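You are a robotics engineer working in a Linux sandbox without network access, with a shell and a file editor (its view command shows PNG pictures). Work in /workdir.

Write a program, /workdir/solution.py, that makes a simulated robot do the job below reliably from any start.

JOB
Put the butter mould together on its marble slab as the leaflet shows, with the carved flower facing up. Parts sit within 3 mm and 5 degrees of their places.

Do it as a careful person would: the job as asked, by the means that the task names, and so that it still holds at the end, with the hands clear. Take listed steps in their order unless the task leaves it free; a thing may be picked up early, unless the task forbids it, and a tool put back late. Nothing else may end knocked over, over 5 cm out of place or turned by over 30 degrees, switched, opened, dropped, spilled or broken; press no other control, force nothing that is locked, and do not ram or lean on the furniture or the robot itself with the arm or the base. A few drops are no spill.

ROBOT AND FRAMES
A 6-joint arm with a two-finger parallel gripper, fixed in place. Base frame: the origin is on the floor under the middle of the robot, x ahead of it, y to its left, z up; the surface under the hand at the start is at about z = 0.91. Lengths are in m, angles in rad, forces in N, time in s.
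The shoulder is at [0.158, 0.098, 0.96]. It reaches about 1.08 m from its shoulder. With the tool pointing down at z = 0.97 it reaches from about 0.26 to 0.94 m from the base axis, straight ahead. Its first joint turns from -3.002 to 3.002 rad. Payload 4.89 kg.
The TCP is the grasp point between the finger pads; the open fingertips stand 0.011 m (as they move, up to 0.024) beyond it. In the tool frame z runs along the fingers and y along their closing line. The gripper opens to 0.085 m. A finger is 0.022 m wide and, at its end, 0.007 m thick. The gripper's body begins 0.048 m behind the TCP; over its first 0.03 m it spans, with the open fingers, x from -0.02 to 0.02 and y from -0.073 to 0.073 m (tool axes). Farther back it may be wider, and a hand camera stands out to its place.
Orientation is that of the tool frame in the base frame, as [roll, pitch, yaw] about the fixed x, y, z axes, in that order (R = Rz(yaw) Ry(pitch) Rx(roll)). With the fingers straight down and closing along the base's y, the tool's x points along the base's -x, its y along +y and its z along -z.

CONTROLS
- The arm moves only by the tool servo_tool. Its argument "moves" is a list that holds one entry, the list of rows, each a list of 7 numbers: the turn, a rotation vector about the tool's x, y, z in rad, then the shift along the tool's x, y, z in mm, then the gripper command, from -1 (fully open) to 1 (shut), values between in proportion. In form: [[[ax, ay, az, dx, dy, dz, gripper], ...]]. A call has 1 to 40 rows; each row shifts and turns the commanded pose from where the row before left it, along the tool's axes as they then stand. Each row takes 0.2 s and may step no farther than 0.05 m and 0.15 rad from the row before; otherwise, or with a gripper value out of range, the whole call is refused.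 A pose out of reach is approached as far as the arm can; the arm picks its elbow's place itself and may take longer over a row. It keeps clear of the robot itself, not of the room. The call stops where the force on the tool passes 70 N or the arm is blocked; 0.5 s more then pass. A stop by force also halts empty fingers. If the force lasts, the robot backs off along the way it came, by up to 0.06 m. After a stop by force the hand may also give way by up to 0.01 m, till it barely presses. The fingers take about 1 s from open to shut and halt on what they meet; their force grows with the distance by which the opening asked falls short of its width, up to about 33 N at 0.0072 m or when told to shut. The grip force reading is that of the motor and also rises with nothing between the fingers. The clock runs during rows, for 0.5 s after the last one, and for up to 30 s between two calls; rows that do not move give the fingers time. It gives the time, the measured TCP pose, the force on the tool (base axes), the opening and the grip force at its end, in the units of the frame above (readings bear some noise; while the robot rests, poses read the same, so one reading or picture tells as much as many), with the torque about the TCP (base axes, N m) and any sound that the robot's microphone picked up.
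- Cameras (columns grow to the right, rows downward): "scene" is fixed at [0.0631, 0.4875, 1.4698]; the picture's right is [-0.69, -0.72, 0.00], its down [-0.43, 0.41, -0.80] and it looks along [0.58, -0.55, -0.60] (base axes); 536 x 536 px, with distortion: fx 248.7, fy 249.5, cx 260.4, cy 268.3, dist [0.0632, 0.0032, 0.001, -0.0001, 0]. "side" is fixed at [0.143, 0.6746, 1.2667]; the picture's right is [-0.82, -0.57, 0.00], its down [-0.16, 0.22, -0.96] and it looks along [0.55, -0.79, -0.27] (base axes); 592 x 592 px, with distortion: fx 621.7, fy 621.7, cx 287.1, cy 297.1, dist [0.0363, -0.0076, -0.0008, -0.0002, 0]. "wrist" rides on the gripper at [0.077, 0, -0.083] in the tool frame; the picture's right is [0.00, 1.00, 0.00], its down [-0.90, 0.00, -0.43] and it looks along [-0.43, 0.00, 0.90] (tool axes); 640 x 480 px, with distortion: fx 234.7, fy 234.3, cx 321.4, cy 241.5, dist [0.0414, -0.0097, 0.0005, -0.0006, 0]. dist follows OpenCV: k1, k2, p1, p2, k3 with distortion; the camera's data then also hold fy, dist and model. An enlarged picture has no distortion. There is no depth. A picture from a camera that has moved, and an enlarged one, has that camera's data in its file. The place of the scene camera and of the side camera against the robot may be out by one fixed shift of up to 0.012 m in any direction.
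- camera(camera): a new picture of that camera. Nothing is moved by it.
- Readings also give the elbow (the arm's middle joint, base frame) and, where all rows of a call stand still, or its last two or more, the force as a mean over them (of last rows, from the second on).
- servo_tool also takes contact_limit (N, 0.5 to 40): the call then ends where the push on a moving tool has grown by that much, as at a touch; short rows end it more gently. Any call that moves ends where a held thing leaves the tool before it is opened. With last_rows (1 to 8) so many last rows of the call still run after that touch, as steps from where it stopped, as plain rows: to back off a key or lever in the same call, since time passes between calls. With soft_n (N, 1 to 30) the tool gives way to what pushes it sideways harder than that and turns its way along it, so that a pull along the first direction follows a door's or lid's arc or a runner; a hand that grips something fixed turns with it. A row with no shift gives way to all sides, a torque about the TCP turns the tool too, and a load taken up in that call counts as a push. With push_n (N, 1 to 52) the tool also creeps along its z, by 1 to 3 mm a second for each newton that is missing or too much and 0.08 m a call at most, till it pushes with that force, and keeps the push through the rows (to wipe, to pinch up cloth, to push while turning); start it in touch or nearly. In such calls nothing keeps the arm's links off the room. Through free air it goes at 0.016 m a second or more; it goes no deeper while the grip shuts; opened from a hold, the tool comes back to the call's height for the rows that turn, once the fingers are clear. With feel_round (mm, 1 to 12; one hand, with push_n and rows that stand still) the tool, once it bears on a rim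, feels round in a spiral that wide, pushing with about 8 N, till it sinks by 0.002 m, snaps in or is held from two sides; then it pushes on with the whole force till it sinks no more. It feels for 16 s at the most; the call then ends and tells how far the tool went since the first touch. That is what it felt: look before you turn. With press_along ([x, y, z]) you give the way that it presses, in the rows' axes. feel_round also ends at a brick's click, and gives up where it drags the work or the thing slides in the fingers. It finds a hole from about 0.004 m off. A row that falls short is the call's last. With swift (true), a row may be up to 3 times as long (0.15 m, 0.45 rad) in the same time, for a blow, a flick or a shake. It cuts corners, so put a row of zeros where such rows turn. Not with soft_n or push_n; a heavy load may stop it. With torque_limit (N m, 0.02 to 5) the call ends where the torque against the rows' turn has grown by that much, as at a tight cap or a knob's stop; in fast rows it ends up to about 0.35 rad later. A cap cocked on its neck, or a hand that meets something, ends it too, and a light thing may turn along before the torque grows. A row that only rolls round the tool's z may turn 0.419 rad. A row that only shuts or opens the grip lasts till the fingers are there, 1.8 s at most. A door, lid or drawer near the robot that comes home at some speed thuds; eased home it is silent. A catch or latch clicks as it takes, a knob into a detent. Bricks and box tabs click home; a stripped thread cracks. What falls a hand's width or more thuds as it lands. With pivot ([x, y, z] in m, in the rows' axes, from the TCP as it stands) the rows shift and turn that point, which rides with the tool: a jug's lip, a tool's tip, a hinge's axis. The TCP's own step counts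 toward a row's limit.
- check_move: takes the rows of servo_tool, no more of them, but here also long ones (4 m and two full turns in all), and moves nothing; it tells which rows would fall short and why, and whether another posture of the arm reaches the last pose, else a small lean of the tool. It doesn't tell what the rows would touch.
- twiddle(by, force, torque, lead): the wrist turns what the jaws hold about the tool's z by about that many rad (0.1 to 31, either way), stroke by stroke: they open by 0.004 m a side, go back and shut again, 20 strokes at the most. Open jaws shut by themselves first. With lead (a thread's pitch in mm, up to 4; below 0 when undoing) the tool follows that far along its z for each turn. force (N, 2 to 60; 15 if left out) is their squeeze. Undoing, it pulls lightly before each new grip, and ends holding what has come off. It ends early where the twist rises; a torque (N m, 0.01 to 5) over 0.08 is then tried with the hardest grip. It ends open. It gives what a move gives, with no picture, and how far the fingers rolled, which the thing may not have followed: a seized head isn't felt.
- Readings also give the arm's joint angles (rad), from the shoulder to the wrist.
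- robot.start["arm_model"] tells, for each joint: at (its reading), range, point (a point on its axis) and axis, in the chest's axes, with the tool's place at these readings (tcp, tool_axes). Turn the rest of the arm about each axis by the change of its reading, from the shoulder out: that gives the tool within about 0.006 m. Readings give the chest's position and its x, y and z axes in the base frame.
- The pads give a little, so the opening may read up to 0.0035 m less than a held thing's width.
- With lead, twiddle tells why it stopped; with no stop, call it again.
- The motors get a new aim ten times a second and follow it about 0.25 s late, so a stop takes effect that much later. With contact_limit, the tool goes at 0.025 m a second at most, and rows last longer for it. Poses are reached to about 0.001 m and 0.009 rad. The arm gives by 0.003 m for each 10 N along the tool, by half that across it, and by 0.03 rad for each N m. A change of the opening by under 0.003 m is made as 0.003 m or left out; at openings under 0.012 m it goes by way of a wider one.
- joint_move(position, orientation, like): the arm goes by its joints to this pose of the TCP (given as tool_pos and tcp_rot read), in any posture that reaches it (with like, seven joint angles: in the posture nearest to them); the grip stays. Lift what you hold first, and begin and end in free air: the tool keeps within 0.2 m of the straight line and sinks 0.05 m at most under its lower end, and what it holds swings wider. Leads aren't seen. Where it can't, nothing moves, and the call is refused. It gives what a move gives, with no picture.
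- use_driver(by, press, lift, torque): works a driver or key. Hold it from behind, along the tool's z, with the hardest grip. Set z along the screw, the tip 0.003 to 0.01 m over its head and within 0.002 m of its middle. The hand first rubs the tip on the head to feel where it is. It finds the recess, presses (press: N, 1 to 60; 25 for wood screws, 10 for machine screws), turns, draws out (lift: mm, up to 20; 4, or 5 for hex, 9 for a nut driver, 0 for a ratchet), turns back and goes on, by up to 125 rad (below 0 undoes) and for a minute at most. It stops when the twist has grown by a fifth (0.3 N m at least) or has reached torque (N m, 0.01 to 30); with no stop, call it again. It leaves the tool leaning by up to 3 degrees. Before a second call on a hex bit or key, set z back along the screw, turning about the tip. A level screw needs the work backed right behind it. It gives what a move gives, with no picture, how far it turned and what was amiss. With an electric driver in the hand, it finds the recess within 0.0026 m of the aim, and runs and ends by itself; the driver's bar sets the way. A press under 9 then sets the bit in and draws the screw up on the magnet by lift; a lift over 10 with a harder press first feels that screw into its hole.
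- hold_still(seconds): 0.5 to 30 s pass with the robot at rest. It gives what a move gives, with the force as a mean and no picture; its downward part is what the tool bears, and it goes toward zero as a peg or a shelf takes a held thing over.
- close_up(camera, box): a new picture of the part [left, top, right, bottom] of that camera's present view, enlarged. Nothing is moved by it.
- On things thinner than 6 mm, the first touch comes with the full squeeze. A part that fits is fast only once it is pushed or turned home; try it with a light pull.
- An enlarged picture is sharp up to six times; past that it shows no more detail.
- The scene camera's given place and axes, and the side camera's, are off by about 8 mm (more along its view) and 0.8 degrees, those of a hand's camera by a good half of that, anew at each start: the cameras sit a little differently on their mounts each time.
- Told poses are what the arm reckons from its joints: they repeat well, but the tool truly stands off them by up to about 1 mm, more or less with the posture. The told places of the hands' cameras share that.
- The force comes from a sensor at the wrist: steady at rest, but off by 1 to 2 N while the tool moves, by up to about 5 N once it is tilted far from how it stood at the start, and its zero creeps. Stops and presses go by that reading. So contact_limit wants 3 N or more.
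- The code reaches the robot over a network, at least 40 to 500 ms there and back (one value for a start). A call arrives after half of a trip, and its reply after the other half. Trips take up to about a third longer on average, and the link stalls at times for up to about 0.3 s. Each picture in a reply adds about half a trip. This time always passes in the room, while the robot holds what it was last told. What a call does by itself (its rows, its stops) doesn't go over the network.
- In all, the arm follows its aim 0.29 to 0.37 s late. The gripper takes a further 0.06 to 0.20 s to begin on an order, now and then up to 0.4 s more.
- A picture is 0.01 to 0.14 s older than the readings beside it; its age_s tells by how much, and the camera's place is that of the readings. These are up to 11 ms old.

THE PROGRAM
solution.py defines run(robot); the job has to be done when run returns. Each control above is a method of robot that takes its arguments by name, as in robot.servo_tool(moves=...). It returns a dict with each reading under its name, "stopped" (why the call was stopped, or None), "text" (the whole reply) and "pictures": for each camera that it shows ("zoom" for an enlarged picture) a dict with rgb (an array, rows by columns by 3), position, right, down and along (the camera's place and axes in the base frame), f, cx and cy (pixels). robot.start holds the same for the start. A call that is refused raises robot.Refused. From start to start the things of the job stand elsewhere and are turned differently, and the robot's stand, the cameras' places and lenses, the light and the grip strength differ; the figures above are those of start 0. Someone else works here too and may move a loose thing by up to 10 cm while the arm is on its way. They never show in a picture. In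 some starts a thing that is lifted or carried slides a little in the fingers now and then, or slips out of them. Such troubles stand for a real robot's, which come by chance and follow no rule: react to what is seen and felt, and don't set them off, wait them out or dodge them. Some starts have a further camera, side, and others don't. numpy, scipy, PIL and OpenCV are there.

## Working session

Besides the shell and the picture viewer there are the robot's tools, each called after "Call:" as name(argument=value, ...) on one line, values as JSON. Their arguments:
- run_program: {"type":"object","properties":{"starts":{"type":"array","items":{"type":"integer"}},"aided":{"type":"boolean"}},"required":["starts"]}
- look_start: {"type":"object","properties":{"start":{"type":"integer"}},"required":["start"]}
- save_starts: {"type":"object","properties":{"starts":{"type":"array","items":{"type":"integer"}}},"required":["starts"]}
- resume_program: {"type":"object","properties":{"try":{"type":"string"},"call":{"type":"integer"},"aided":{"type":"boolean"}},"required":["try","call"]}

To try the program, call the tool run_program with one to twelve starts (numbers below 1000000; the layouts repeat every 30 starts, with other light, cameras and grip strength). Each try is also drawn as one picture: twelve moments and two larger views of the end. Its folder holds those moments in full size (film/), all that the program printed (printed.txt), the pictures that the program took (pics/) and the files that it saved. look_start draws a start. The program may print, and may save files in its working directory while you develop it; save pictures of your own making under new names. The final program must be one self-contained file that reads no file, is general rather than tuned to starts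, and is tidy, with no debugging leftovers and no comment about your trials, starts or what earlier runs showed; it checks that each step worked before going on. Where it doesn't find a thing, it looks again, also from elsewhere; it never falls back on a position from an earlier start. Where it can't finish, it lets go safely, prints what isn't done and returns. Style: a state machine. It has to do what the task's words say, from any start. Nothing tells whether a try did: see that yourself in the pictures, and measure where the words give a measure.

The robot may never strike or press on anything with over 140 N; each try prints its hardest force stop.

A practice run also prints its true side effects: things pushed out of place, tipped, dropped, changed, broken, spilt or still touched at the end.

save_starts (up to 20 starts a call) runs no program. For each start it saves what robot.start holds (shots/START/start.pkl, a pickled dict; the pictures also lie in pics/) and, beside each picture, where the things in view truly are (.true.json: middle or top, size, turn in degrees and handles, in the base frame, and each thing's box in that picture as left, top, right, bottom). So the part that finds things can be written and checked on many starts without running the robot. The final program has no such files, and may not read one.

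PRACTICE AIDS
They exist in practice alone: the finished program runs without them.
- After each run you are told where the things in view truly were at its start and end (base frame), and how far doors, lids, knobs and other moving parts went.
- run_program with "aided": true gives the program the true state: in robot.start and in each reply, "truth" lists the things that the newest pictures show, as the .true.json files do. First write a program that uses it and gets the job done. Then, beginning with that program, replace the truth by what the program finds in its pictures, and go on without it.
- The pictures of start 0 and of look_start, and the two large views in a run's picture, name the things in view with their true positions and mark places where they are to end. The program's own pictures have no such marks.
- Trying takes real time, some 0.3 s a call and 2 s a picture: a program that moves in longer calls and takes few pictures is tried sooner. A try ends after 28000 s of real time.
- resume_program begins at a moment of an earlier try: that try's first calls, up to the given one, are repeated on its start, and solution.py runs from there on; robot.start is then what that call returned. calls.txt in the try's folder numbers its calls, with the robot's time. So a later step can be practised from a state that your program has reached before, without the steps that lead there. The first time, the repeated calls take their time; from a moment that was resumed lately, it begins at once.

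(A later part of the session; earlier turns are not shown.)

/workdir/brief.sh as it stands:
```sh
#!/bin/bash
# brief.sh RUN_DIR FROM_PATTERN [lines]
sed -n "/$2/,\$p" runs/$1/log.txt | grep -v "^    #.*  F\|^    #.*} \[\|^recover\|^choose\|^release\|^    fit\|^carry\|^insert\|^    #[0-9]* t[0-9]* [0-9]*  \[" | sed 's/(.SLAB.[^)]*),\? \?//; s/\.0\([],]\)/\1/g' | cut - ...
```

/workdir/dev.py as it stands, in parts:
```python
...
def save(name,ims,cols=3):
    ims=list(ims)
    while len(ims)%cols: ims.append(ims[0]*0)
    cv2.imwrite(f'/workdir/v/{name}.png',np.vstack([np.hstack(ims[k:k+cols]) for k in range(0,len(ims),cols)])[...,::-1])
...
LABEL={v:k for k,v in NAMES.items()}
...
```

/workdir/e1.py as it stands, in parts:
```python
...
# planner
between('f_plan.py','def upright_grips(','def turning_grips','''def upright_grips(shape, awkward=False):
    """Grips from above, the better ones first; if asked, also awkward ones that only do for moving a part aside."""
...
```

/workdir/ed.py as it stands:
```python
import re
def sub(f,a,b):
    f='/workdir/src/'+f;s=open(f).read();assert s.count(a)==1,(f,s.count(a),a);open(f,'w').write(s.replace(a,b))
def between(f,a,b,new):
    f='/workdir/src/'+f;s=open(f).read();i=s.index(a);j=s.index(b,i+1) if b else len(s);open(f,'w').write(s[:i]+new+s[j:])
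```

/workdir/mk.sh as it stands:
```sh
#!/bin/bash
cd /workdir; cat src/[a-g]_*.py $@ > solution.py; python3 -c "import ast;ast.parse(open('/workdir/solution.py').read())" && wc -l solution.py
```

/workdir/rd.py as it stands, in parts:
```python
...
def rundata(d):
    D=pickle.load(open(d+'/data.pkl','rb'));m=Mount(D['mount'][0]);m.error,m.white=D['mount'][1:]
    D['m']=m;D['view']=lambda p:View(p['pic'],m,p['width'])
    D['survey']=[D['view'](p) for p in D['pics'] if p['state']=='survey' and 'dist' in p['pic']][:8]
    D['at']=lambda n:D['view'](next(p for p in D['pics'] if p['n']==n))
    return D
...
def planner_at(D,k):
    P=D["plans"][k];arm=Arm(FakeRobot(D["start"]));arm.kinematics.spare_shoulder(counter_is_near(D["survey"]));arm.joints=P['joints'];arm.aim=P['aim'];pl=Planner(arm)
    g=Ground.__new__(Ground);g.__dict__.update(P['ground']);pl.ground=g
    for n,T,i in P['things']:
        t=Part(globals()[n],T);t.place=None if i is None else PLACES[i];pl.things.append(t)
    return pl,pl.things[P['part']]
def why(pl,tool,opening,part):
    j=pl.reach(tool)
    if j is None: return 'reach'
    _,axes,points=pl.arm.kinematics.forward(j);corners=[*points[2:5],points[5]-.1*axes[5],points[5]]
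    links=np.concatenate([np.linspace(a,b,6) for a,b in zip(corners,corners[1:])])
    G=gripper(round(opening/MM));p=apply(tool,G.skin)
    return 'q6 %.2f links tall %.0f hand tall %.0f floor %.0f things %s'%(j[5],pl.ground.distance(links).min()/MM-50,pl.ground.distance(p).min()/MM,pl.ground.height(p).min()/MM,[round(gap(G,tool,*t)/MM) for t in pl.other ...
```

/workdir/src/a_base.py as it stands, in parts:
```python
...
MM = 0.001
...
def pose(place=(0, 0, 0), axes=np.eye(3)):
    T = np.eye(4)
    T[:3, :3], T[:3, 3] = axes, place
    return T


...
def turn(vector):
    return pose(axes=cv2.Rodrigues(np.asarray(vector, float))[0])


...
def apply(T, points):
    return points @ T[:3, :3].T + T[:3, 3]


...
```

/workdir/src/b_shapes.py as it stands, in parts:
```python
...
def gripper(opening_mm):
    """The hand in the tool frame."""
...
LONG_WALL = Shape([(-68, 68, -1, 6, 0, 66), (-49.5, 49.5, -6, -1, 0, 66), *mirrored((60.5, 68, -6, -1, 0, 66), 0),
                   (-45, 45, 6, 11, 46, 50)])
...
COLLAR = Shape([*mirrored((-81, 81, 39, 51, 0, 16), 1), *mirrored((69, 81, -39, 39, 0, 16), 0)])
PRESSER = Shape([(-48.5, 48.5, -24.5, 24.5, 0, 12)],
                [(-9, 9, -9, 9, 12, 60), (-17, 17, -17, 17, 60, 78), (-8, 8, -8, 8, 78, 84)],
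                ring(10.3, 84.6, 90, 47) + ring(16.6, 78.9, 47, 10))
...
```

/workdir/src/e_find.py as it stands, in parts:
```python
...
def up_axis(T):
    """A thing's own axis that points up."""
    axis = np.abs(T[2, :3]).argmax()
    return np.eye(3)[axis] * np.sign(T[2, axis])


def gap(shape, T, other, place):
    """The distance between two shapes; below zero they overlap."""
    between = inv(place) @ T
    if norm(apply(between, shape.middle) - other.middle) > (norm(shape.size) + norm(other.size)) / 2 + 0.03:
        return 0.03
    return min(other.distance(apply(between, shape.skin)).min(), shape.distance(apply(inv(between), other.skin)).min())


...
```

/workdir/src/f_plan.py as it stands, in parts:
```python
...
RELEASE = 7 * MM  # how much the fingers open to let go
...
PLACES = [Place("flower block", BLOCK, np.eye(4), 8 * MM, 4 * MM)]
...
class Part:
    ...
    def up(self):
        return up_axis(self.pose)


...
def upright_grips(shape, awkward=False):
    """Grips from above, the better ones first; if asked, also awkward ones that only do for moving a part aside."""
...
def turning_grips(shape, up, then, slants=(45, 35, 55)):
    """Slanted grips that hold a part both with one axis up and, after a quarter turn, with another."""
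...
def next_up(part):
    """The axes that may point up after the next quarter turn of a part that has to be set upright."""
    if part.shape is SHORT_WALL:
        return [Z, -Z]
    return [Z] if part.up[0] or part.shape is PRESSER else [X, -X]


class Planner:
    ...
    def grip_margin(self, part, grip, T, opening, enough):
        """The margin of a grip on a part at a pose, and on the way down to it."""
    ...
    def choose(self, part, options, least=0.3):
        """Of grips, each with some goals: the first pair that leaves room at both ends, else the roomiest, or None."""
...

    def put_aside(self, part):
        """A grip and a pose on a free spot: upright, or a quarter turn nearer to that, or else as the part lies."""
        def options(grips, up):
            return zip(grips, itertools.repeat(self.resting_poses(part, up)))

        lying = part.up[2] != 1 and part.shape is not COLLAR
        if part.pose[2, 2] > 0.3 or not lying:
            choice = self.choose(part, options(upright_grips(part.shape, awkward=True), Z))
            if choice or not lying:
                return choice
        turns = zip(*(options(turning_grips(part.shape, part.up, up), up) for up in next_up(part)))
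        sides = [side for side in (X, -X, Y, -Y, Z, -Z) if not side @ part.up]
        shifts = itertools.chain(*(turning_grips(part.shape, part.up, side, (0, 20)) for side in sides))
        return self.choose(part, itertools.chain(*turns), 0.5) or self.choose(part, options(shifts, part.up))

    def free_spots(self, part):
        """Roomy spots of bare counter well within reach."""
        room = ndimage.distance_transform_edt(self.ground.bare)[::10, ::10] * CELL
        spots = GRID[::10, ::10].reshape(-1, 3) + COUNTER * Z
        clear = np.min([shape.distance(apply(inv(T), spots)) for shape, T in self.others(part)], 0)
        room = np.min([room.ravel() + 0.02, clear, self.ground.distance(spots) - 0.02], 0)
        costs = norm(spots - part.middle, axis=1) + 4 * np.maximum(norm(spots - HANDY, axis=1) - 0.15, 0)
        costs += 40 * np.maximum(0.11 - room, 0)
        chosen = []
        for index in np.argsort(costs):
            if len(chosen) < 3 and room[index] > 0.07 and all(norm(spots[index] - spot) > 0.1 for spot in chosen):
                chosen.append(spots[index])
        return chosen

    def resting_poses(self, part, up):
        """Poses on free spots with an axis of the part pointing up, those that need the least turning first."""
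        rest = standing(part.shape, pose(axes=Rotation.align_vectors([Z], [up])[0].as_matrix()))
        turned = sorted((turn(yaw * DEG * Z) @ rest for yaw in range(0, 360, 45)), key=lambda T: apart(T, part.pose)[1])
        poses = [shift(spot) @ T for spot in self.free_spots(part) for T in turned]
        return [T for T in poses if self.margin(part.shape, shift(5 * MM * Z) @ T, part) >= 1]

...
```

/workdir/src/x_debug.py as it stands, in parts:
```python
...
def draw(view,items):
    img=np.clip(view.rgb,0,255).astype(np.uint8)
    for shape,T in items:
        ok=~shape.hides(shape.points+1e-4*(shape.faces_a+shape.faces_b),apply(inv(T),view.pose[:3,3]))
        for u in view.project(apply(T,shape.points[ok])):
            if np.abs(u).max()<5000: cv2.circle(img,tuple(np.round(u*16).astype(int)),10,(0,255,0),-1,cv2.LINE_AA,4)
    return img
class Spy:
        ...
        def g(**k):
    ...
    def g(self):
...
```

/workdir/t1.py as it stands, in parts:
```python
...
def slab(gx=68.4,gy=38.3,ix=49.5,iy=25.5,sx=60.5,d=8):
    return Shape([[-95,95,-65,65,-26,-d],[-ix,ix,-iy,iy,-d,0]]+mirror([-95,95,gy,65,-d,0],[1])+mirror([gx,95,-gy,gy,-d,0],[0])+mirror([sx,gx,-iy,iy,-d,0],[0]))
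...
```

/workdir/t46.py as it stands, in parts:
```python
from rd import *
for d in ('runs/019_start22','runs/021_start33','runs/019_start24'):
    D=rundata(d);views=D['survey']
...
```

View /workdir/runs/024_start63/film.png

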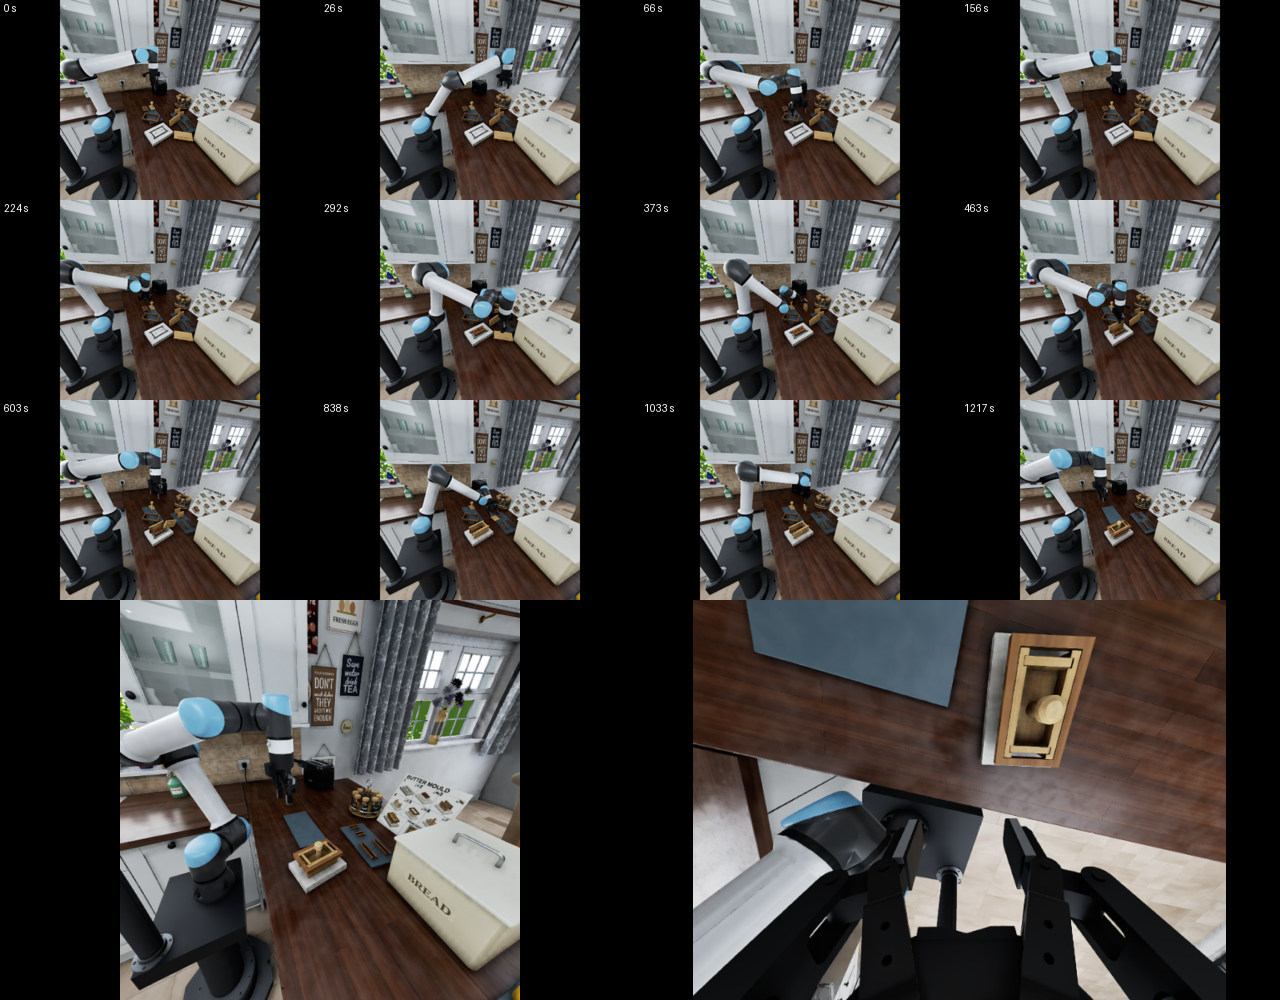

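```bash
cd /workdir && ls runs/024_start63 | grep -v "^fit_" ; ./brief.sh 024_start63 "^survey #28[0-9]" 200 | grep -v "^line_up\|^set_down\|^plan\|^take" | head -32; echo; ./brief.sh 024_start67 "^survey #2[45][0-9]" 200 | grep -v "^line_up\|^set_down\|^plan\|^take\|^inspect" | head -44
```

```text
calls.txt
data.pkl
film
film.png
log.txt
pics
printed.txt
solution.py
survey #285 t762 SHORT_WALL
   found [('COLLAR', [460, 21, 929], [0, 0, 1]), ('PRESSER', [534, 192, 962], [0, 0, 1]), ('SHORT_WALL', [677, -81, 925], [-0, -1, -0])]
inspect #303 t796 SHORT_WALL
    identify 0.95 [-0.18 -0.49 -1.02  0.   -0.08  0.  ]
   pose [676.77 -81.9  925.3 ] [-0. -1. -0.] tilt 0.0
   grip [  0.   -18.43  54.35  35.18 -35.18  84.92] 79 -> [660. 100. 910.   0.   0.   0.]
inspect #323 t864 SHORT_WALL
    identify 0.90 [ 0.76 -1.01 -1.78  0.07  0.21 -0.37]
   pose [661.36  99.16 942.69] [0. 0. 1.] tilt 0.0
   grip [ 0.   0.  68.5  0.   0.  -0. ] 26 -> short wall
  TROUBLE the part does not go in
inspect #420 t1033 SHORT_WALL
    identify 0.66 [-0.73  1.89 -0.1   0.01  0.12  0.04]
   pose [662.3  100.16 942.95] [0. 0. 1.] tilt 0.0
   grip [   0.     0.    68.5    0.    -0.  -180. ] 26 -> short wall
check #443 t1091 SHORT_WALL
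   result [ 0.  0.  0.  0. -0. -0.] True
inspect #447 t1098 COLLAR
    identify 0.84 [ 0.71  1.27 -0.14 -0.    0.    0.02]
   pose [458.55  20.51 928.63] [0. 0. 1.] tilt 0.0
   grip [   0.    45.    30.5    0.    -0.  -180. ] 28 -> collar
check #470 t1150 COLLAR
   result [-0.  0.  0.  0. -0.  0.] True
inspect #474 t1156 PRESSER
    identify 0.87 [-1.85  0.55 -0.85 -0.   -0.   -0.17]
   pose [533.19 190.19 961.08] [0. 0. 1.] tilt 0.0
   grip [   0.      0.     85.28    0.     -0.   -180.  ] 55 -> presser
check #497 t1206 PRESSER
   result [ 0.  0.  0.  0. -0. -0.] True
let_go #501 t1212 PRESSER
finish #502 t1215 PRESSER

survey #255 t689 PRESSER
   found [('PRESSER', [823, 267, 930], [0, 1, 0])]
    identify 0.91 [-0.42  0.1   0.53 -0.53 -0.05 -0.85]
   pose [823.69 265.95 930.47] [0. 1. 0.] tilt 7.3
   grip [  0.    12.76  69.36 -83.74 -83.74 -58.63] 53 -> [630.3  -10.3  934.5   84.92  35.18  35.18]
    identify 0.91 [-0.03  1.43  5.07  7.24  0.14 -0.04]
   pose [663.97 -43.7  930.14] [0. 1. 0.] tilt 7.3
   grip [  0.    13.58  74.   -69.28 -69.28 -69.28] 53 -> [630.3  -10.3  934.5   84.92  35.18  35.18]
    identify 0.91 [ 0.19 -1.41  5.98  7.37 -0.87  0.06]
   pose [664.18 -44.45 930.58] [0. 1. 0.] tilt 7.2
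   grip [  0.    13.58  74.   -69.28 -69.28 -69.28] 53 -> [630.3  -10.3  934.5   84.92  35.18  35.18]
    identify 0.90 [0.14 2.59 5.79 7.45 0.04 0.12]
   pose [664.09 -43.61 930.7 ] [0. 1. 0.] tilt 7.2
   grip [  0.    13.58  74.   -69.28 -69.28 -69.28] 53 -> [630.3  -10.3  934.5   84.92  35.18  35.18]
    identify 0.90 [-0.15  2.49  5.62  7.54  0.1   0.08]
   pose [664.19 -43.9  930.89] [0. 1. 0.] tilt 7.3
  TROUBLE no grip leaves room for the hand
survey #352 t933 PRESSER
   found [('PRESSER', [664, -44, 930], [0, 1, 0])]
    identify 0.90 [-0.14  0.21  0.19 -0.8  -0.07 -0.03]
   pose [664.05 -43.89 930.61] [0. 1. 0.] tilt 7.2
   grip [  0.    13.58  74.   -69.28 -69.28 -69.28] 53 -> [470.3    9.7  934.5   84.92  35.18  35.18]
    identify 0.90 [ 0.22  1.99  5.32  7.29 -0.03  0.02]
   pose [503.96 -23.13 930.29] [0. 1. 0.] tilt 7.2
   grip [  0.    12.76  82.93 -42.89 -42.89 -82.39] 53 -> [500. -20. 910.   0.   0.  45.]
    identify 0.86 [ 0.47  0.75 -0.03  0.4  -0.04  0.38]
   pose [500.85 -20.66 952.44] [0. 0. 1.] tilt 0.0
   grip [   0.      0.     85.28    0.     -0.   -180.  ] 55 -> presser
check #432 t1128 PRESSER
   result [ 0.  0.  0. -0. -0.  0.] True
let_go #436 t1134 PRESSER
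finish #437 t1137 PRESSER
```

```bash
cd /workdir && sed -n '/^take #32[0-9]/,/^recover/p' runs/024_start63/log.txt | grep -v "  3  \[" | sed "s/{'contact_limit': 4}//; s/stopped in row.*//; s/ M \[.*\]//" | cut -c1-120 | awk 'NR<=34 || NR%4==0' | head -44; cat > t49.py <<'EOF'
from rd import *
D=rundata('runs/024_start67')
for k,P in enumerate(D['plans']):
    pl,part=planner_at(D,k)
    if part.shape is PRESSER and part.up[1] and k<len(D['plans']):
        G=list(turning_grips(PRESSER,part.up,Z));goals=pl.resting_poses(part,Z)
        tk=[pl.grip_margin(part,g,part.pose,g.opening,-9) for g in G]
        b=int(np.argmax(tk));g=G[b]
        print(P['n'],(part.middle/MM).round(),'z->',part.pose[:3,2].round(2),len(G),len(goals),'take %.2f'%max(tk),'put %.2f'%max(pl.grip_margin(part,g,T,g.width+RELEASE,-9) for T in goals),why(pl,part.pose@g.tool,g.opening,part),'self %.1f'%(gap(gripper(35),g.tool,PRESSER,np.eye(4))/MM))
EOF
python3 t49.py
```

```text
take #327 t872 SHORT_WALL
    #328 t882 39  [ -0.04  -0.06 -79.71  -0.03   0.29  -0.25] F [-0.5  0.2  0.3] w25.9 
    fit #329 SHORT_WALL 0.90 [ 0.38  0.29  0.09  0.   -0.   -0.02]
    #330 t885 12 {'contact_limit': 5} [ -0.57   0.47 -24.53   0.04   0.29   0.12] F [-0.9  0.5 -0.3] w25.9 
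    fit #331 SHORT_WALL 0.88 [-0.17 -0.09  0.07  0.03 -0.01 -0.05]
    #332 t888 10 {'contact_limit': 5} [-0.75  0.49 -0.26  0.24 -0.15  0.07] F [-0.7 -0.1 -0.3] w25.9 
    #333 t890 5  [-0.75  0.49 -0.36  0.24 -0.15  0.07] F [-0.5 -0.  -0.2] w10.1 
    #334 t892 5   F [ 0.1  0.6 -0.7] w10.1 
    #335 t894 5   F [ 0.   0.3 -0.9] w10.1 
carry #335 t894 SHORT_WALL
line_up #336 t899 SHORT_WALL
    fit #337 SHORT_WALL 0.83 [ 0.    0.55  0.07  0.06 -0.01 -0.18]
    fit #338 SLAB 0.91 [-0.73 -0.87  0.12  0.02 -0.02  0.04]
    fit #340 SHORT_WALL 0.84 [-0.04 -0.04  0.06 -0.03 -0.   -0.07]
    fit #341 SLAB 0.86 [-0.15  0.05  0.06 -0.03 -0.01 -0.02]
insert #341 t902 SHORT_WALL
    #342 t906 40  [ 0.31  0.61 66.12  0.08  0.34 -0.1 ] F [-0.2 -0.3  0.2] w10.1 
    #343 t907 3  [ 0.31  0.44 68.92  0.08  0.22 -0.1 ] F [-0.3 -0.5 -0.7] w10.1 
    #344 t909 40  [-0.01  0.57 65.92  0.08  0.34 -0.1 ] F [-0.1 -0.1  0.1] w10.1 
    #345 t910 3  [-0.01  1.93 68.81  0.08  0.22 -0.1 ] F [-0.2 -0.6 -0.6] w10.1 
    #346 t912 40  [-0.01  1.92 66.11  0.08  0.22 -0.1 ] F [-0.3 -0.5  0.3] w10.1 
    #347 t914 3  [ 0.88 -0.11 69.12  0.08  0.34 -0.1 ] F [-0.5 -0.7 -0.6] w10.1 
    #348 t915 40  [ 1.31 -0.17 66.12  0.08  0.22 -0.1 ] F [-0.4 -0.4  0.1] w10.1 
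    #349 t917 4  [ 0.99 -0.28 78.12  0.08  0.22 -0.1 ] F [-0.3 -0.5 -1. ] w10.1 
line_up #349 t917 SHORT_WALL
    fit #350 SHORT_WALL 0.83 [ 0.05 -0.01  0.03  0.02 -0.01 -0.05]
    fit #351 SLAB 0.90 [ 0.02 -0.11  0.06 -0.08 -0.03 -0.01]
insert #351 t917 SHORT_WALL
    #352 t921 40  [ 1.07 -0.96 65.92  0.07  0.3  -0.14] F [-0.4 -0.4 -0.2] w10.1 
    #353 t922 3  [ 0.88 -0.91 69.22  0.07  0.3  -0.14] F [-0.5 -0.5 -0.5] w10.1 
    #354 t924 40  [ 1.13 -0.67 66.12  0.07  0.3  -0.14] F [-0.2  0.1  0. ] w10.1 
    #355 t926 3  [ 0.87  0.61 68.82  0.07  0.3  -0.14] F [ 0.1 -0.4 -1.1] w10.1 
    #356 t927 40  [ 1.16  0.55 66.02  0.07  0.3  -0.14] F [-0.1 -0.7  0.2] w10.1 
    #357 t929 3  [ 0.77 -2.01 68.93  0.07  0.3  -0.14] F [-0.2 -0.1 -0.4] w10.1 
    #359 t932 3  [ 2.3  -1.83 69.02  0.07  0.42 -0.14] F [-0.4 -0.4 -0.3] w10.1 
    #363 t938 3  [ 1.6   0.17 68.62  0.07  0.3  -0.14] F [-0.7 -1.  -0.7] w10.1 
    #367 t945 3  [ 0.08 -0.17 69.22  0.07  0.42 -0.14] F [-0.2  0.2 -0.6] w10.1 
    #371 t952 5  [ 1.33 -2.22 77.83  0.07  0.42 -0.14] F [-0.2 -0.4 -1.3] w10.1 
    fit #375 SHORT_WALL 0.85 [ 0.01 -0.04  0.05 -0.02 -0.01 -0.03]
    #378 t959 3  [ 0.01 -0.2  69.14 -0.18 -0.14 -0.25] F [-0.5 -0.5 -0.7] w10.1 
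    #382 t966 3  [ 0.3  -0.26 68.74 -0.18 -0.14 -0.25] F [-0.2 -0.3 -0.5] w10.1 
    #386 t972 3  [-0.32 -0.34 68.94 -0.18 -0.14 -0.25] F [-0.2 -0.6 -1. ] w10.1 
    #390 t978 3  [-1.14 -0.89 69.05 -0.18 -0.14 -0.25] F [-0.2 -0.5 -0.6] w10.1 
    #394 t985 3  [ 1.56 -1.12 68.74 -0.18 -0.14 -0.25] F [-0.7 -0.2 -0.5] w10.1 
275 [824. 266. 930.] z-> [ 0.88 -0.45 -0.13] 24 24 take -inf put 7.50 reach self 0.5
294 [664. -44. 930.] z-> [ 0.7  -0.7  -0.13] 24 24 take -2.00 put 7.50 q6 0.28 links tall -20 hand tall -30 floor 3 things [90, 97, 127, 174, 106, 122, 123] self 0.5
313 [664. -44. 931.] z-> [ 0.69 -0.71 -0.13] 24 24 take -2.07 put 7.50 q6 0.28 links tall -24 hand tall -31 floor 5 things [89, 96, 125, 172, 105, 121, 121] self 0.5
332 [664. -44. 931.] z-> [ 0.7  -0.7  -0.13] 24 24 take -2.00 put 7.50 q6 0.27 links tall -20 hand tall -30 floor 4 things [91, 98, 128, 174, 107, 123, 123] self 0.5
351 [664. -44. 931.] z-> [ 0.71 -0.7  -0.13] 24 24 take -1.87 put 7.50 q6 0.27 links tall -18 hand tall -28 floor 4 things [91, 98, 128, 175, 108, 123, 124] self 0.5
375 [664. -44. 931.] z-> [ 0.71 -0.7  -0.13] 24 24 take -1.87 put 7.50 q6 0.27 links tall -18 hand tall -28 floor 4 things [91, 98, 128, 174, 107, 123, 124] self 0.5
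394 [504. -23. 930.] z-> [ 0.7  -0.7  -0.13] 24 24 take 1.57 put 7.50 q6 0.21 links tall 78 hand tall 62 floor 4 things [27, 8, 52, 70, 20, 30, 95] self 0.5
```

```bash
cd /workdir && sed -n '/^take #32[0-9]/,/^recover/p' runs/024_start63/log.txt | grep "contact_limit': 4" | sed "s/.*{'contact_limit': 4} \[//; s/stopped in row.*//; s/F \[[^]]*\]//; s/w10.1//" | awk '{printf "(%s,%s;%s)", $1,$2,$3; i=index($0,"M"); printf "%s ", substr($0,i+2,18)}' | tr -s ' '; echo; sed -n '/^line_up #43/,/^choose/p' runs/024_start63/log.txt | cut -c1-130 | head -16; python3 - <<'EOF'
from rd import *
D=rundata('runs/024_start63')
ims=[]
for n in (374,375,376):
    pass
ps=[p for p in D['pics'] if p['state']=='line_up' and p['n']>300 and p['n']<445];print([p['n'] for p in ps])
F={f[0]:f for f in D['fits']}
for p in (ps[5],ps[-1]):
    v=D['view'](p);slab=F[p['n']][-1]
    ims.append(draw(v,[(LONG_WALL,slab@PLACES[k].pose) for k in(1,2)]))
save('a',ims,2)
EOF
```

```text
(0.31,0.61;66.12)[ 0.04 0.01 -0. (-0.01,0.57;65.92)[-0. -0.02 0.02 (-0.01,1.92;66.11)[ 0.08 -0.01 -0. (1.31,-0.17;66.12)[ 0.08 -0.04 -0.02 (1.07,-0.96;65.92)[ 0.1 -0.05 -0.01 (1.13,-0.67;66.12)[ 0.02 -0.04 0.01 (1.16,0.55;66.02)[ 0.1 -0.04 0.05 (0.9,-1.67;65.93)[ 0.04 -0.06 0.01 (2.55,-1.76;65.82)[ 0.07 -0.1 0. (-0.44,-0.87;65.93)[ 0.02 -0.14 -0.01 (1.59,0.16;65.92)[ 0.02 -0. 0.01 (0.51,-1.77;65.73)[ 0.02 -0.04 0. (0.3,-0.2;66.02)[ 0.06 -0.08 0. (1.43,-2.08;65.93)[ 0.06 -0.07 -0.02 (0.08,-0.15;65.94)[ 0.07 -0. -0.01 (-0.13,-0.21;65.94)[ 0.06 -0.03 0.01 (0.57,0.77;65.64)[ 0.08 -0.04 -0.01 (0.,-0.54;65.94)[ 0.09 -0.05 -0. (1.,-0.3;65.84)[ 0.06 -0.03 -0. (-0.78,-0.05;66.05)[ 0.06 -0.01 0.01 (1.33,0.86;65.84)[ 0.08 -0.03 0.02 (-1.07,-0.84;65.85)[ 0.04 0.01 -0.01 (-1.1,0.59;65.84)[ 0.09 0.01 -0.01 (1.75,-1.16;65.94)[ 0.07 -0.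 -0. (-0.44,1.2;65.94)[ 0.09 -0.05 -0. (0.26,-1.48;65.95)[ 0.08 -0.07 0.02 (2.34,-0.26;65.94)[ 0.04 -0.07 0. (-1.14,-0.29;65.65)[ 0.06 -0.05 -0. (2.43,1.25;65.83)[ 0.1 -0.06 0.01 (-1.9,-1.06;65.95)[ 0.15 -0.05 -0.02 (-1.98,0.08;65.55)[ 0.1 -0.05 -0.02 (1.9,-0.38;65.64)[ 0.02 -0.09 0. 
line_up #433 t1067 SHORT_WALL
    fit #434 SHORT_WALL 0.88 [-0.02 -0.44 -0.01 -0.08  0.01 -0.17]
    fit #435 SLAB 0.96 [-0.61  0.56  0.2   0.06 -0.02 -0.05]
    fit #437 SHORT_WALL 0.86 [-0.01 -0.01 -0.02 -0.01  0.01 -0.05]
    fit #438 SLAB 0.97 [-0.34 -0.05 -0.25  0.09  0.    0.01]
insert #438 t1070 SHORT_WALL
    #439 t1079 40 {'contact_limit': 4} [-0.03  0.57 30.2   0.22 -0.09 -0.09] F [-0.3 -0.7 -0.5] M [ 0.09 -0.05 -0.01] w10.1 
    #440 t1085 28 {'contact_limit': 4} [ 0.09  0.77  0.6   0.22 -0.09 -0.09] F [-1.1 -0.3 -0.1] M [ 0.05 -0.17  0.02] w10.1 stoppe
release #440 t1085 SHORT_WALL
check #443 t1091 SHORT_WALL
    fit #447 SLAB 0.88 [-0.17  0.73  0.41  0.01 -0.01  0.01]
    fit #447 SHORT_WALL 0.89 [-0.15  3.94  0.83  2.76 -0.12 -0.16]
    fit #447 SHORT_WALL 0.75 [-2.51  0.12  2.23 -0.03  0.03  0.29]
    fit #447 SHORT_WALL 0.88 [ 0.02 -1.63 -0.13  0.    0.   -0.01]
    fit #447 SHORT_WALL 0.88 [ 0.29  1.21  0.28  0.17 -0.04 -0.17]
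   result [ 0.  0.  0.  0. -0. -0.] True
[337, 338, 340, 341, 350, 351, 372, 373, 375, 376, 434, 435, 437, 438]
```

View /workdir/v/a.png

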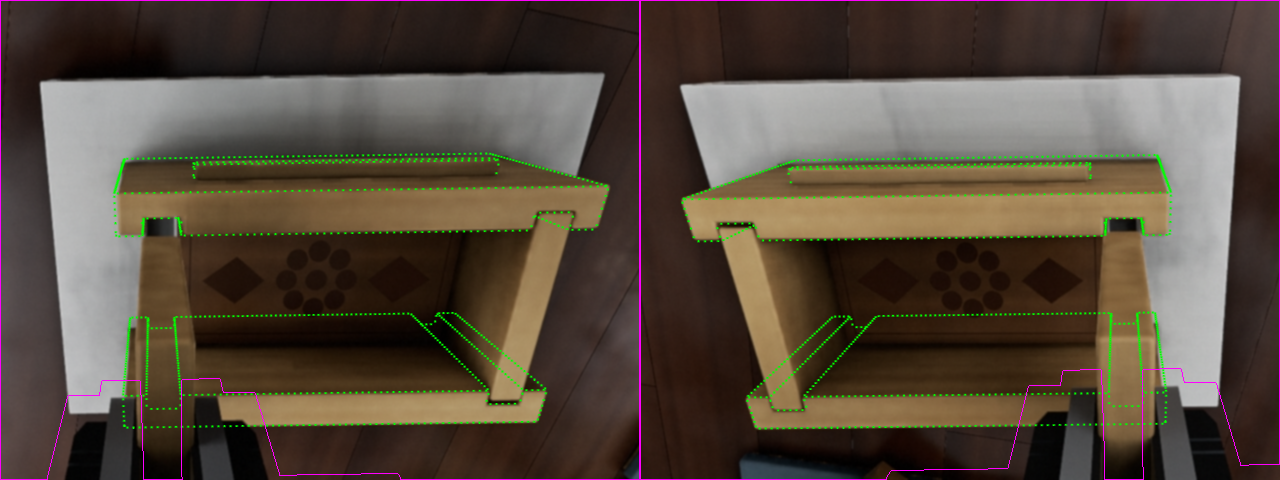

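```bash
cd /workdir && cat > e6.py <<'EOF'
from ed import *
between('f_plan.py','    def put_aside(','    def free_spots','''    def put_aside(self, part):
        """A grip and a pose on a free spot: upright, or a quarter turn nearer to that, or with room for that turn."""
        lying = part.up[2] != 1 and part.shape is not COLLAR
        if part.pose[2, 2] > 0.3 or not lying:
            goals = self.resting_poses(part, Z)
            choice = self.choose(part, ((grip, goals) for grip in upright_grips(part.shape, awkward=True)))
            if choice or not lying:
                return choice
        ways = [zip(turning_grips(part.shape, part.up, up), itertools.repeat(self.resting_poses(part, up)))
                for up in next_up(part)]
        turns = list(itertools.chain(*zip(*ways)))
        return self.choose(part, turns, 0.5) or self.make_room(part, [grip for grip, _ in turns])

    def make_room(self, part, later_grips):
        """A grip and a pose for moving a part, as it lies, to where there is room for one of some other grips."""
        def roomy(T):
            return any(self.grip_margin(part, grip, T, grip.opening, 0.7) > 0.7 for grip in later_grips)

        goals = self.resting_poses(part, part.up)
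        goals = list(itertools.islice(filter(roomy, goals), 8)) or goals
        return self.choose(part, ((grip, goals) for side in (X, -X, Y, -Y, Z, -Z) if not side @ part.up
                                  for grip in turning_grips(part.shape, part.up, side, (0, 20))))

''')
EOF
python3 e6.py; cat > t50.py <<'EOF'
from rd import *
for d in ('runs/024_start67','runs/024_start63','runs/021_start33'):
  D=rundata(d)
  for k,P in enumerate(D['plans']):
    pl,part=planner_at(D,k)
    if part.up[2]!=1:
        t=time.time();c=pl.put_aside(part)
        print(d[-2:],P['n'],LABEL[part.shape][:10],(part.middle/MM).round(),part.up,'->',c and ((apply(c[1],part.shape.middle)/MM).round(),up_axis(c[1]),c[1][:3,2].round(1)),'%.0fs'%(time.time()-t))
EOF
python3 t50.py | sed 's/array//g'; ./mk.sh src/x_debug.py
```

```text
67 275 butter pre [824. 266. 930.] [0. 1. 0.] -> (([660., -40., 934.]), ([0., 1., 0.]), ([ 1., -0.,  0.])) 1s
67 294 butter pre [664. -44. 930.] [0. 1. 0.] -> (([660., -40., 934.]), ([0., 1., 0.]), ([ 0., -1.,  0.])) 1s
67 313 butter pre [664. -44. 931.] [0. 1. 0.] -> (([660., -40., 934.]), ([0., 1., 0.]), ([ 0., -1.,  0.])) 1s
67 332 butter pre [664. -44. 931.] [0. 1. 0.] -> (([660., -40., 934.]), ([0., 1., 0.]), ([ 1., -0.,  0.])) 1s
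67 351 butter pre [664. -44. 931.] [0. 1. 0.] -> (([660., -40., 934.]), ([0., 1., 0.]), ([ 1., -0.,  0.])) 1s
67 375 butter pre [664. -44. 931.] [0. 1. 0.] -> (([500., -20., 934.]), ([0., 1., 0.]), ([ 0.7, -0.7,  0. ])) 1s
67 394 butter pre [504. -23. 930.] [0. 1. 0.] -> (([500., -20., 952.]), ([0., 0., 1.]), ([0., 0., 1.])) 0s
63 91 long mould [ 614. -280.  926.] [0. 1. 0.] -> (([660., 100., 919.]), ([0., 1., 0.]), ([-0.7, -0.7,  0. ])) 2s
63 110 long mould [662. 101. 919.] [0. 1. 0.] -> (([660., 100., 978.]), ([1., 0., 0.]), ([-0., -1.,  0.])) 0s
63 129 long mould [662. 100. 978.] [1. 0. 0.] -> (([660., 100., 943.]), ([0., 0., 1.]), ([0., 0., 1.])) 0s
63 307 short moul [677. -82. 925.] [-0. -1. -0.] -> (([660., 100., 943.]), ([0., 0., 1.]), ([0., 0., 1.])) 0s
33 57 long mould [ 611. -279.  924.] [0. 1. 0.] -> (([660., 100., 919.]), ([0., 1., 0.]), ([-0.7, -0.7,  0. ])) 2s
33 76 long mould [661.  99. 919.] [0. 1. 0.] -> (([660., 100., 978.]), ([1., 0., 0.]), ([-1.,  0.,  0.])) 0s
33 95 long mould [659.  99. 978.] [1. 0. 0.] -> (([660., 100., 943.]), ([0., 0., 1.]), ([0., 0., 1.])) 0s
1613 solution.py
```

Call:
run_program(starts=[68,69,70,71,72,73,74,75])

```text
start 68: the program ran to its end; ended at 526 s after 221 calls; force stops 0; side effects: none; picture: runs/025_start68/film.png
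truly, at the start (base frame, m): marble slab middle [0.498, -0.18, 0.928], turned -145.0 degrees; long mould wall middle [0.725, 0.052, 0.952], turned 178.0 degrees; short mould wall middle [0.802, 0.015, 0.953], turned -94.0 degrees; long mould wall middle [0.778, -0.163, 0.953], turned -97.0 degrees; short mould wall middle [0.798, -0.044, 0.953], turned -94.0 degrees; carved flower block middle [0.445, 0.259, 0.929], turned -75.0 degrees; mould collar middle [0.459, 0.128, 0.928], turned -176.0 degrees; butter presser middle [0.525, 0.28, 0.962], turned -75.0 degrees; butter print board middle [0.51, 0.175, 0.915], turned -75.0 degrees
truly, at the end (base frame, m): marble slab middle [0.498, -0.18, 0.928], turned -145.0 degrees; long mould wall middle [0.518, -0.209, 0.959], turned 35.0 degrees; short mould wall middle [0.453, -0.212, 0.959], turned -145.0 degrees; long mould wall middle [0.478, -0.152, 0.959], turned -145.0 degrees; short mould wall middle [0.543, -0.149, 0.959], turned 35.0 degrees; carved flower block middle [0.498, -0.18, 0.947], turned -145.0 degrees; mould collar middle [0.499, -0.181, 0.984], turned -145.0 degrees; butter presser middle [0.498, -0.18, 0.998], turned -145.0 degrees
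truly, parts that move: spice carousel turntable turns from 0 (shut) to 360 (open) degrees: 0 at the start, 0 to 0 on the way, 0 at the end; toaster lever slides from 0 (shut) to 76 (open) mm: -0 at the start, -0 to -0 on the way, -0 at the end; toaster browning dial turns from 0 (shut) to 250 (open) degrees: 100 at the start, 100 to 100 on the way, 100 at the end
troubles 0 cpu 48

start 69: the program ran to its end; ended at 553 s after 237 calls; force stops 0; side effects: none; picture: runs/025_start69/film.png
truly, at the start (base frame, m): marble slab middle [0.553, -0.082, 0.928], turned 103.0 degrees; long mould wall middle [0.867, -0.11, 0.953], turned -90.0 degrees; short mould wall middle [0.905, 0.06, 0.953], turned -90.0 degrees; long mould wall middle [0.746, -0.124, 0.943], turned 122.0 degrees; short mould wall middle [0.905, 0.0, 0.953], turned -90.0 degrees; carved flower block middle [0.511, 0.299, 0.929], turned -84.0 degrees; mould collar middle [0.516, 0.156, 0.928], turned 171.0 degrees; butter presser middle [0.593, 0.307, 0.962], turned -84.0 degrees; butter print board middle [0.562, 0.207, 0.915], turned -84.0 degrees
truly, at the end (base frame, m): marble slab middle [0.553, -0.082, 0.928], turned 103.0 degrees; long mould wall middle [0.586, -0.074, 0.959], turned 103.0 degrees; short mould wall middle [0.565, -0.136, 0.959], turned -77.0 degrees; long mould wall middle [0.519, -0.09, 0.959], turned -77.0 degrees; short mould wall middle [0.54, -0.028, 0.959], turned 103.0 degrees; carved flower block middle [0.553, -0.082, 0.947], turned -77.0 degrees; mould collar middle [0.554, -0.082, 0.984], turned 103.0 degrees; butter presser middle [0.553, -0.082, 0.998], turned -77.0 degrees; bread bin lid middle [0.91, -0.36, 1.119], turned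 90.0 degrees; butter wall board middle [0.905, -0.05, 0.921], turned -90.0 degrees; bread bin middle [0.91, -0.36, 1.002], turned 90.0 degrees
truly, parts that move: spice carousel turntable turns from 0 (shut) to 360 (open) degrees: 0 at the start, 0 to 0 on the way, 0 at the end
troubles 0 cpu 52

start 70: the program ran to its end; ended at 772 s after 313 calls; force stops 0; side effects: none; picture: runs/025_start70/film.png
truly, at the start (base frame, m): marble slab middle [0.503, -0.24, 0.928], turned 12.0 degrees; long mould wall middle [0.822, -0.124, 0.953], turned 90.0 degrees; short mould wall middle [0.855, 0.06, 0.953], turned -90.0 degrees; long mould wall middle [0.668, -0.037, 0.943], turned 137.0 degrees; short mould wall middle [0.855, 0.0, 0.953], turned -90.0 degrees; carved flower block middle [0.511, 0.293, 0.929], turned -87.0 degrees; mould collar middle [0.431, 0.073, 0.924], turned 163.0 degrees; butter presser middle [0.593, 0.297, 0.962], turned -87.0 degrees; butter print board middle [0.557, 0.198, 0.915], turned -87.0 degrees; spice jar middle [0.891, 0.21, 0.983], turned -90.0 degrees; spice jar middle [0.911, 0.161, 0.983], turned -45.0 degrees; spice jar middle [0.911, 0.259, 0.983], turned -135.0 degrees
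truly, at the end (base frame, m): marble slab middle [0.503, -0.24, 0.928], turned 12.0 degrees; long mould wall middle [0.51, -0.274, 0.959], turned 12.0 degrees; short mould wall middle [0.448, -0.251, 0.959], turned 12.0 degrees; long mould wall middle [0.495, -0.206, 0.959], turned -168.0 degrees; short mould wall middle [0.556, -0.229, 0.959], turned 12.0 degrees; carved flower block middle [0.503, -0.24, 0.947], turned -168.0 degrees; mould collar middle [0.503, -0.241, 0.984], turned -168.0 degrees; butter presser middle [0.502, -0.241, 0.998], turned -168.0 degrees
truly, parts that move: spice carousel turntable turns from 0 (shut) to 360 (open) degrees: 0 at the start, 0 to 0 on the way, 0 at the end; toaster lever slides from 0 (shut) to 76 (open) mm: -0 at the start, -0 to -0 on the way, -0 at the end
carry: the part has slipped out of the fingers
carry: the part has slipped out of the fingers
troubles 2 cpu 131

start 71: the program ran to its end; ended at 640 s after 261 calls; force stops 0; side effects: none; picture: runs/025_start71/film.png
truly, at the start (base frame, m): marble slab middle [0.614, -0.306, 0.928], turned 124.0 degrees; long mould wall middle [0.775, 0.009, 0.943], turned 97.0 degrees; short mould wall middle [0.905, 0.01, 0.953], turned -90.0 degrees; long mould wall middle [0.769, -0.195, 0.92], turned -47.0 degrees; short mould wall middle [0.905, -0.05, 0.953], turned -90.0 degrees; carved flower block middle [0.538, 0.258, 0.929], turned -68.0 degrees; mould collar middle [0.591, 0.15, 0.928], turned 22.0 degrees; butter presser middle [0.614, 0.289, 0.962], turned -68.0 degrees; butter print board middle [0.612, 0.183, 0.915], turned -68.0 degrees
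truly, at the end (base frame, m): marble slab middle [0.614, -0.306, 0.928], turned 124.0 degrees; long mould wall middle [0.643, -0.287, 0.959], turned 124.0 degrees; short mould wall middle [0.645, -0.351, 0.959], turned -56.0 degrees; long mould wall middle [0.585, -0.325, 0.959], turned -56.0 degrees; short mould wall middle [0.584, -0.26, 0.959], turned 124.0 degrees; carved flower block middle [0.614, -0.306, 0.947], turned -56.0 degrees; mould collar middle [0.614, -0.306, 0.984], turned -56.0 degrees; butter presser middle [0.615, -0.305, 0.998], turned -56.0 degrees; bread bin lid middle [0.91, -0.41, 1.119], turned 90.0 degrees; dog treat middle [0.689, -0.614, 0.928], turned -90.0 degrees; dog treat middle [0.637, -0.641, 0.928], turned -90.0 degrees; dog treat middle [0.689, -0.668, 0.928], turned -90.0 degrees; dog treat middle [0.741, -0.641, 0.928], turned -90.0 degrees; yellow cone middle [0.803, -0.611, 0.945], turned -90.0 degrees; dog treat middle [0.637, -0.695, 0.928], turned -90.0 degrees; bread bin middle [0.91, -0.41, 1.002], turned 90.0 degrees
truly, parts that move: spice carousel turntable turns from 0 (shut) to 360 (open) degrees: 0 at the start, 0 to 0 on the way, 0 at the end
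troubles 0 cpu 61

start 72: the program ran to its end; ended at 698 s after 313 calls; force stops 0; side effects: none; picture: runs/025_start72/film.png
truly, at the start (base frame, m): marble slab middle [0.611, -0.224, 0.928], turned 34.0 degrees; long mould wall middle [0.811, -0.171, 0.943], turned 152.0 degrees; short mould wall middle [0.938, 0.063, 0.953], turned -89.0 degrees; long mould wall middle [0.934, 0.031, 0.953], turned -179.0 degrees; short mould wall middle [0.939, 0.003, 0.953], turned -89.0 degrees; carved flower block middle [0.671, 0.29, 0.929], turned -81.0 degrees; mould collar middle [0.689, 0.001, 0.923], turned -24.0 degrees; butter presser middle [0.752, 0.302, 0.962], turned -81.0 degrees; butter print board middle [0.726, 0.2, 0.915], turned -81.0 degrees
truly, at the end (base frame, m): marble slab middle [0.611, -0.224, 0.928], turned 34.0 degrees; long mould wall middle [0.592, -0.195, 0.959], turned -145.0 degrees; short mould wall middle [0.566, -0.255, 0.959], turned -145.0 degrees; long mould wall middle [0.631, -0.253, 0.959], turned 34.0 degrees; short mould wall middle [0.656, -0.192, 0.959], turned 35.0 degrees; carved flower block middle [0.611, -0.224, 0.947], turned -145.0 degrees; mould collar middle [0.611, -0.224, 0.984], turned -146.0 degrees; butter presser middle [0.612, -0.225, 0.998], turned -146.0 degrees
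truly, parts that move: spice carousel turntable turns from 0 (shut) to 360 (open) degrees: 0 at the start, 0 to 0 on the way, 0 at the end; toaster cancel button slides from 0 (shut) to 2 (open) mm: -0 at the start, -0 to -0 on the way, -0 at the end
check: the long wall does not sit in its place
troubles 1 cpu 75

start 73: the program ran to its end; ended at 515 s after 217 calls; force stops 0; side effects: none; picture: runs/025_start73/film.png
truly, at the start (base frame, m): marble slab middle [0.651, -0.28, 0.928], turned 178.0 degrees; long mould wall middle [0.812, 0.068, 0.943], turned -116.0 degrees; short mould wall middle [0.905, -0.04, 0.953], turned -90.0 degrees; long mould wall middle [0.793, -0.197, 0.943], turned -91.0 degrees; short mould wall middle [0.905, -0.1, 0.953], turned -90.0 degrees; carved flower block middle [0.617, 0.195, 0.929], turned -86.0 degrees; mould collar middle [0.645, -0.083, 0.925], turned 46.0 degrees; butter presser middle [0.699, 0.201, 0.962], turned -86.0 degrees; butter print board middle [0.664, 0.101, 0.915], turned -86.0 degrees
truly, at the end (base frame, m): marble slab middle [0.651, -0.28, 0.928], turned 178.0 degrees; long mould wall middle [0.65, -0.315, 0.959], turned -2.0 degrees; short mould wall middle [0.596, -0.279, 0.959], turned 178.0 degrees; long mould wall middle [0.652, -0.245, 0.959], turned 178.0 degrees; short mould wall middle [0.706, -0.282, 0.959], turned -2.0 degrees; carved flower block middle [0.651, -0.28, 0.947], turned -1.0 degrees; mould collar middle [0.652, -0.28, 0.984], turned -2.0 degrees; butter presser middle [0.651, -0.28, 0.998], turned 178.0 degrees; bread bin lid middle [0.91, -0.46, 1.119], turned 90.0 degrees; bread bin middle [0.91, -0.46, 1.002], turned 90.0 degrees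; dog treat middle [0.689, -0.664, 0.928], turned -90.0 degrees; dog treat middle [0.637, -0.691, 0.928], turned -90.0 degrees
truly, parts that move: spice carousel turntable turns from 0 (shut) to 360 (open) degrees: 0 at the start, 0 to 0 on the way, 0 at the end
troubles 0 cpu 52

start 74: the program ran to its end; ended at 811 s after 301 calls; force stops 0; side effects: none; picture: runs/025_start74/film.png
truly, at the start (base frame, m): marble slab middle [0.581, -0.109, 0.928], turned 5.0 degrees; long mould wall middle [0.824, 0.0, 0.953], turned -79.0 degrees; short mould wall middle [0.885, 0.046, 0.953], turned -88.0 degrees; long mould wall middle [0.928, -0.123, 0.953], turned 92.0 degrees; short mould wall middle [0.887, -0.014, 0.953], turned -88.0 degrees; carved flower block middle [0.66, 0.344, 0.929], turned -96.0 degrees; mould collar middle [0.699, 0.146, 0.928], turned -62.0 degrees; butter presser middle [0.742, 0.335, 0.962], turned -96.0 degrees
truly, at the end (base frame, m): marble slab middle [0.581, -0.109, 0.928], turned 5.0 degrees; long mould wall middle [0.578, -0.075, 0.959], turned -175.0 degrees; short mould wall middle [0.526, -0.114, 0.959], turned -175.0 degrees; long mould wall middle [0.584, -0.144, 0.959], turned 5.0 degrees; short mould wall middle [0.635, -0.104, 0.959], turned 5.0 degrees; carved flower block middle [0.581, -0.109, 0.947], turned -175.0 degrees; mould collar middle [0.58, -0.109, 0.984], turned 5.0 degrees; butter presser middle [0.581, -0.11, 0.998], turned -175.0 degrees; butter print board middle [0.691, 0.243, 0.915], turned -96.0 degrees
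truly, parts that move: spice carousel turntable turns from 0 (shut) to 360 (open) degrees: 0 at the start, 0 to 0 on the way, 0 at the end; toaster cancel button slides from 0 (shut) to 2 (open) mm: -0 at the start, -0 to -0 on the way, -0 at the end; toaster browning dial turns from 0 (shut) to 250 (open) degrees: 100 at the start, 100 to 100 on the way, 100 at the end; toaster lever slides from 0 (shut) to 76 (open) mm: -0 at the start, -0 to -0 on the way, -0 at the end
take: the part has slipped out of the fingers
carry: the part has slipped out of the fingers
troubles 2 cpu 82

start 75: the program ran to its end; ended at 684 s after 260 calls; force stops 0; side effects: none; picture: runs/025_start75/film.png
truly, at the start (base frame, m): marble slab middle [0.522, -0.251, 0.928], turned -134.0 degrees; long mould wall middle [0.64, -0.011, 0.924], turned 50.0 degrees; short mould wall middle [0.779, 0.058, 0.953], turned -93.0 degrees; long mould wall middle [0.808, -0.114, 0.953], turned 87.0 degrees; short mould wall middle [0.776, -0.002, 0.953], turned -93.0 degrees; carved flower block middle [0.471, 0.295, 0.929], turned -90.0 degrees; mould collar middle [0.395, 0.008, 0.918], turned 120.0 degrees; butter presser middle [0.553, 0.295, 0.962], turned -90.0 degrees; butter print board middle [0.512, 0.198, 0.915], turned -90.0 degrees
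truly, at the end (base frame, m): marble slab middle [0.522, -0.251, 0.928], turned -134.0 degrees; long mould wall middle [0.498, -0.227, 0.959], turned -134.0 degrees; short mould wall middle [0.484, -0.291, 0.959], turned -134.0 degrees; long mould wall middle [0.547, -0.275, 0.959], turned 46.0 degrees; short mould wall middle [0.561, -0.211, 0.959], turned -134.0 degrees; carved flower block middle [0.522, -0.252, 0.947], turned 46.0 degrees; mould collar middle [0.523, -0.251, 0.984], turned -134.0 degrees; butter presser middle [0.523, -0.251, 0.998], turned -134.0 degrees; bread bin lid middle [0.81, -0.36, 1.119], turned 90.0 degrees; dog treat middle [0.589, -0.564, 0.928], turned -90.0 degrees; dog treat middle [0.537, -0.591, 0.928], turned -90.0 degrees; bread bin middle [0.81, -0.36, 1.002], turned 90.0 degrees; yellow cone middle [0.703, -0.561, 0.945], turned -90.0 degrees; dog treat middle [0.641, -0.591, 0.928], turned -90.0 degrees; dog treat middle [0.589, -0.618, 0.928], turned -90.0 degrees; dog treat middle [0.537, -0.645, 0.928], turned -90.0 degrees
truly, parts that move: spice carousel turntable turns from 0 (shut) to 360 (open) degrees: 0 at the start, 0 to 0 on the way, 0 at the end
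troubles 0 cpu 56
```

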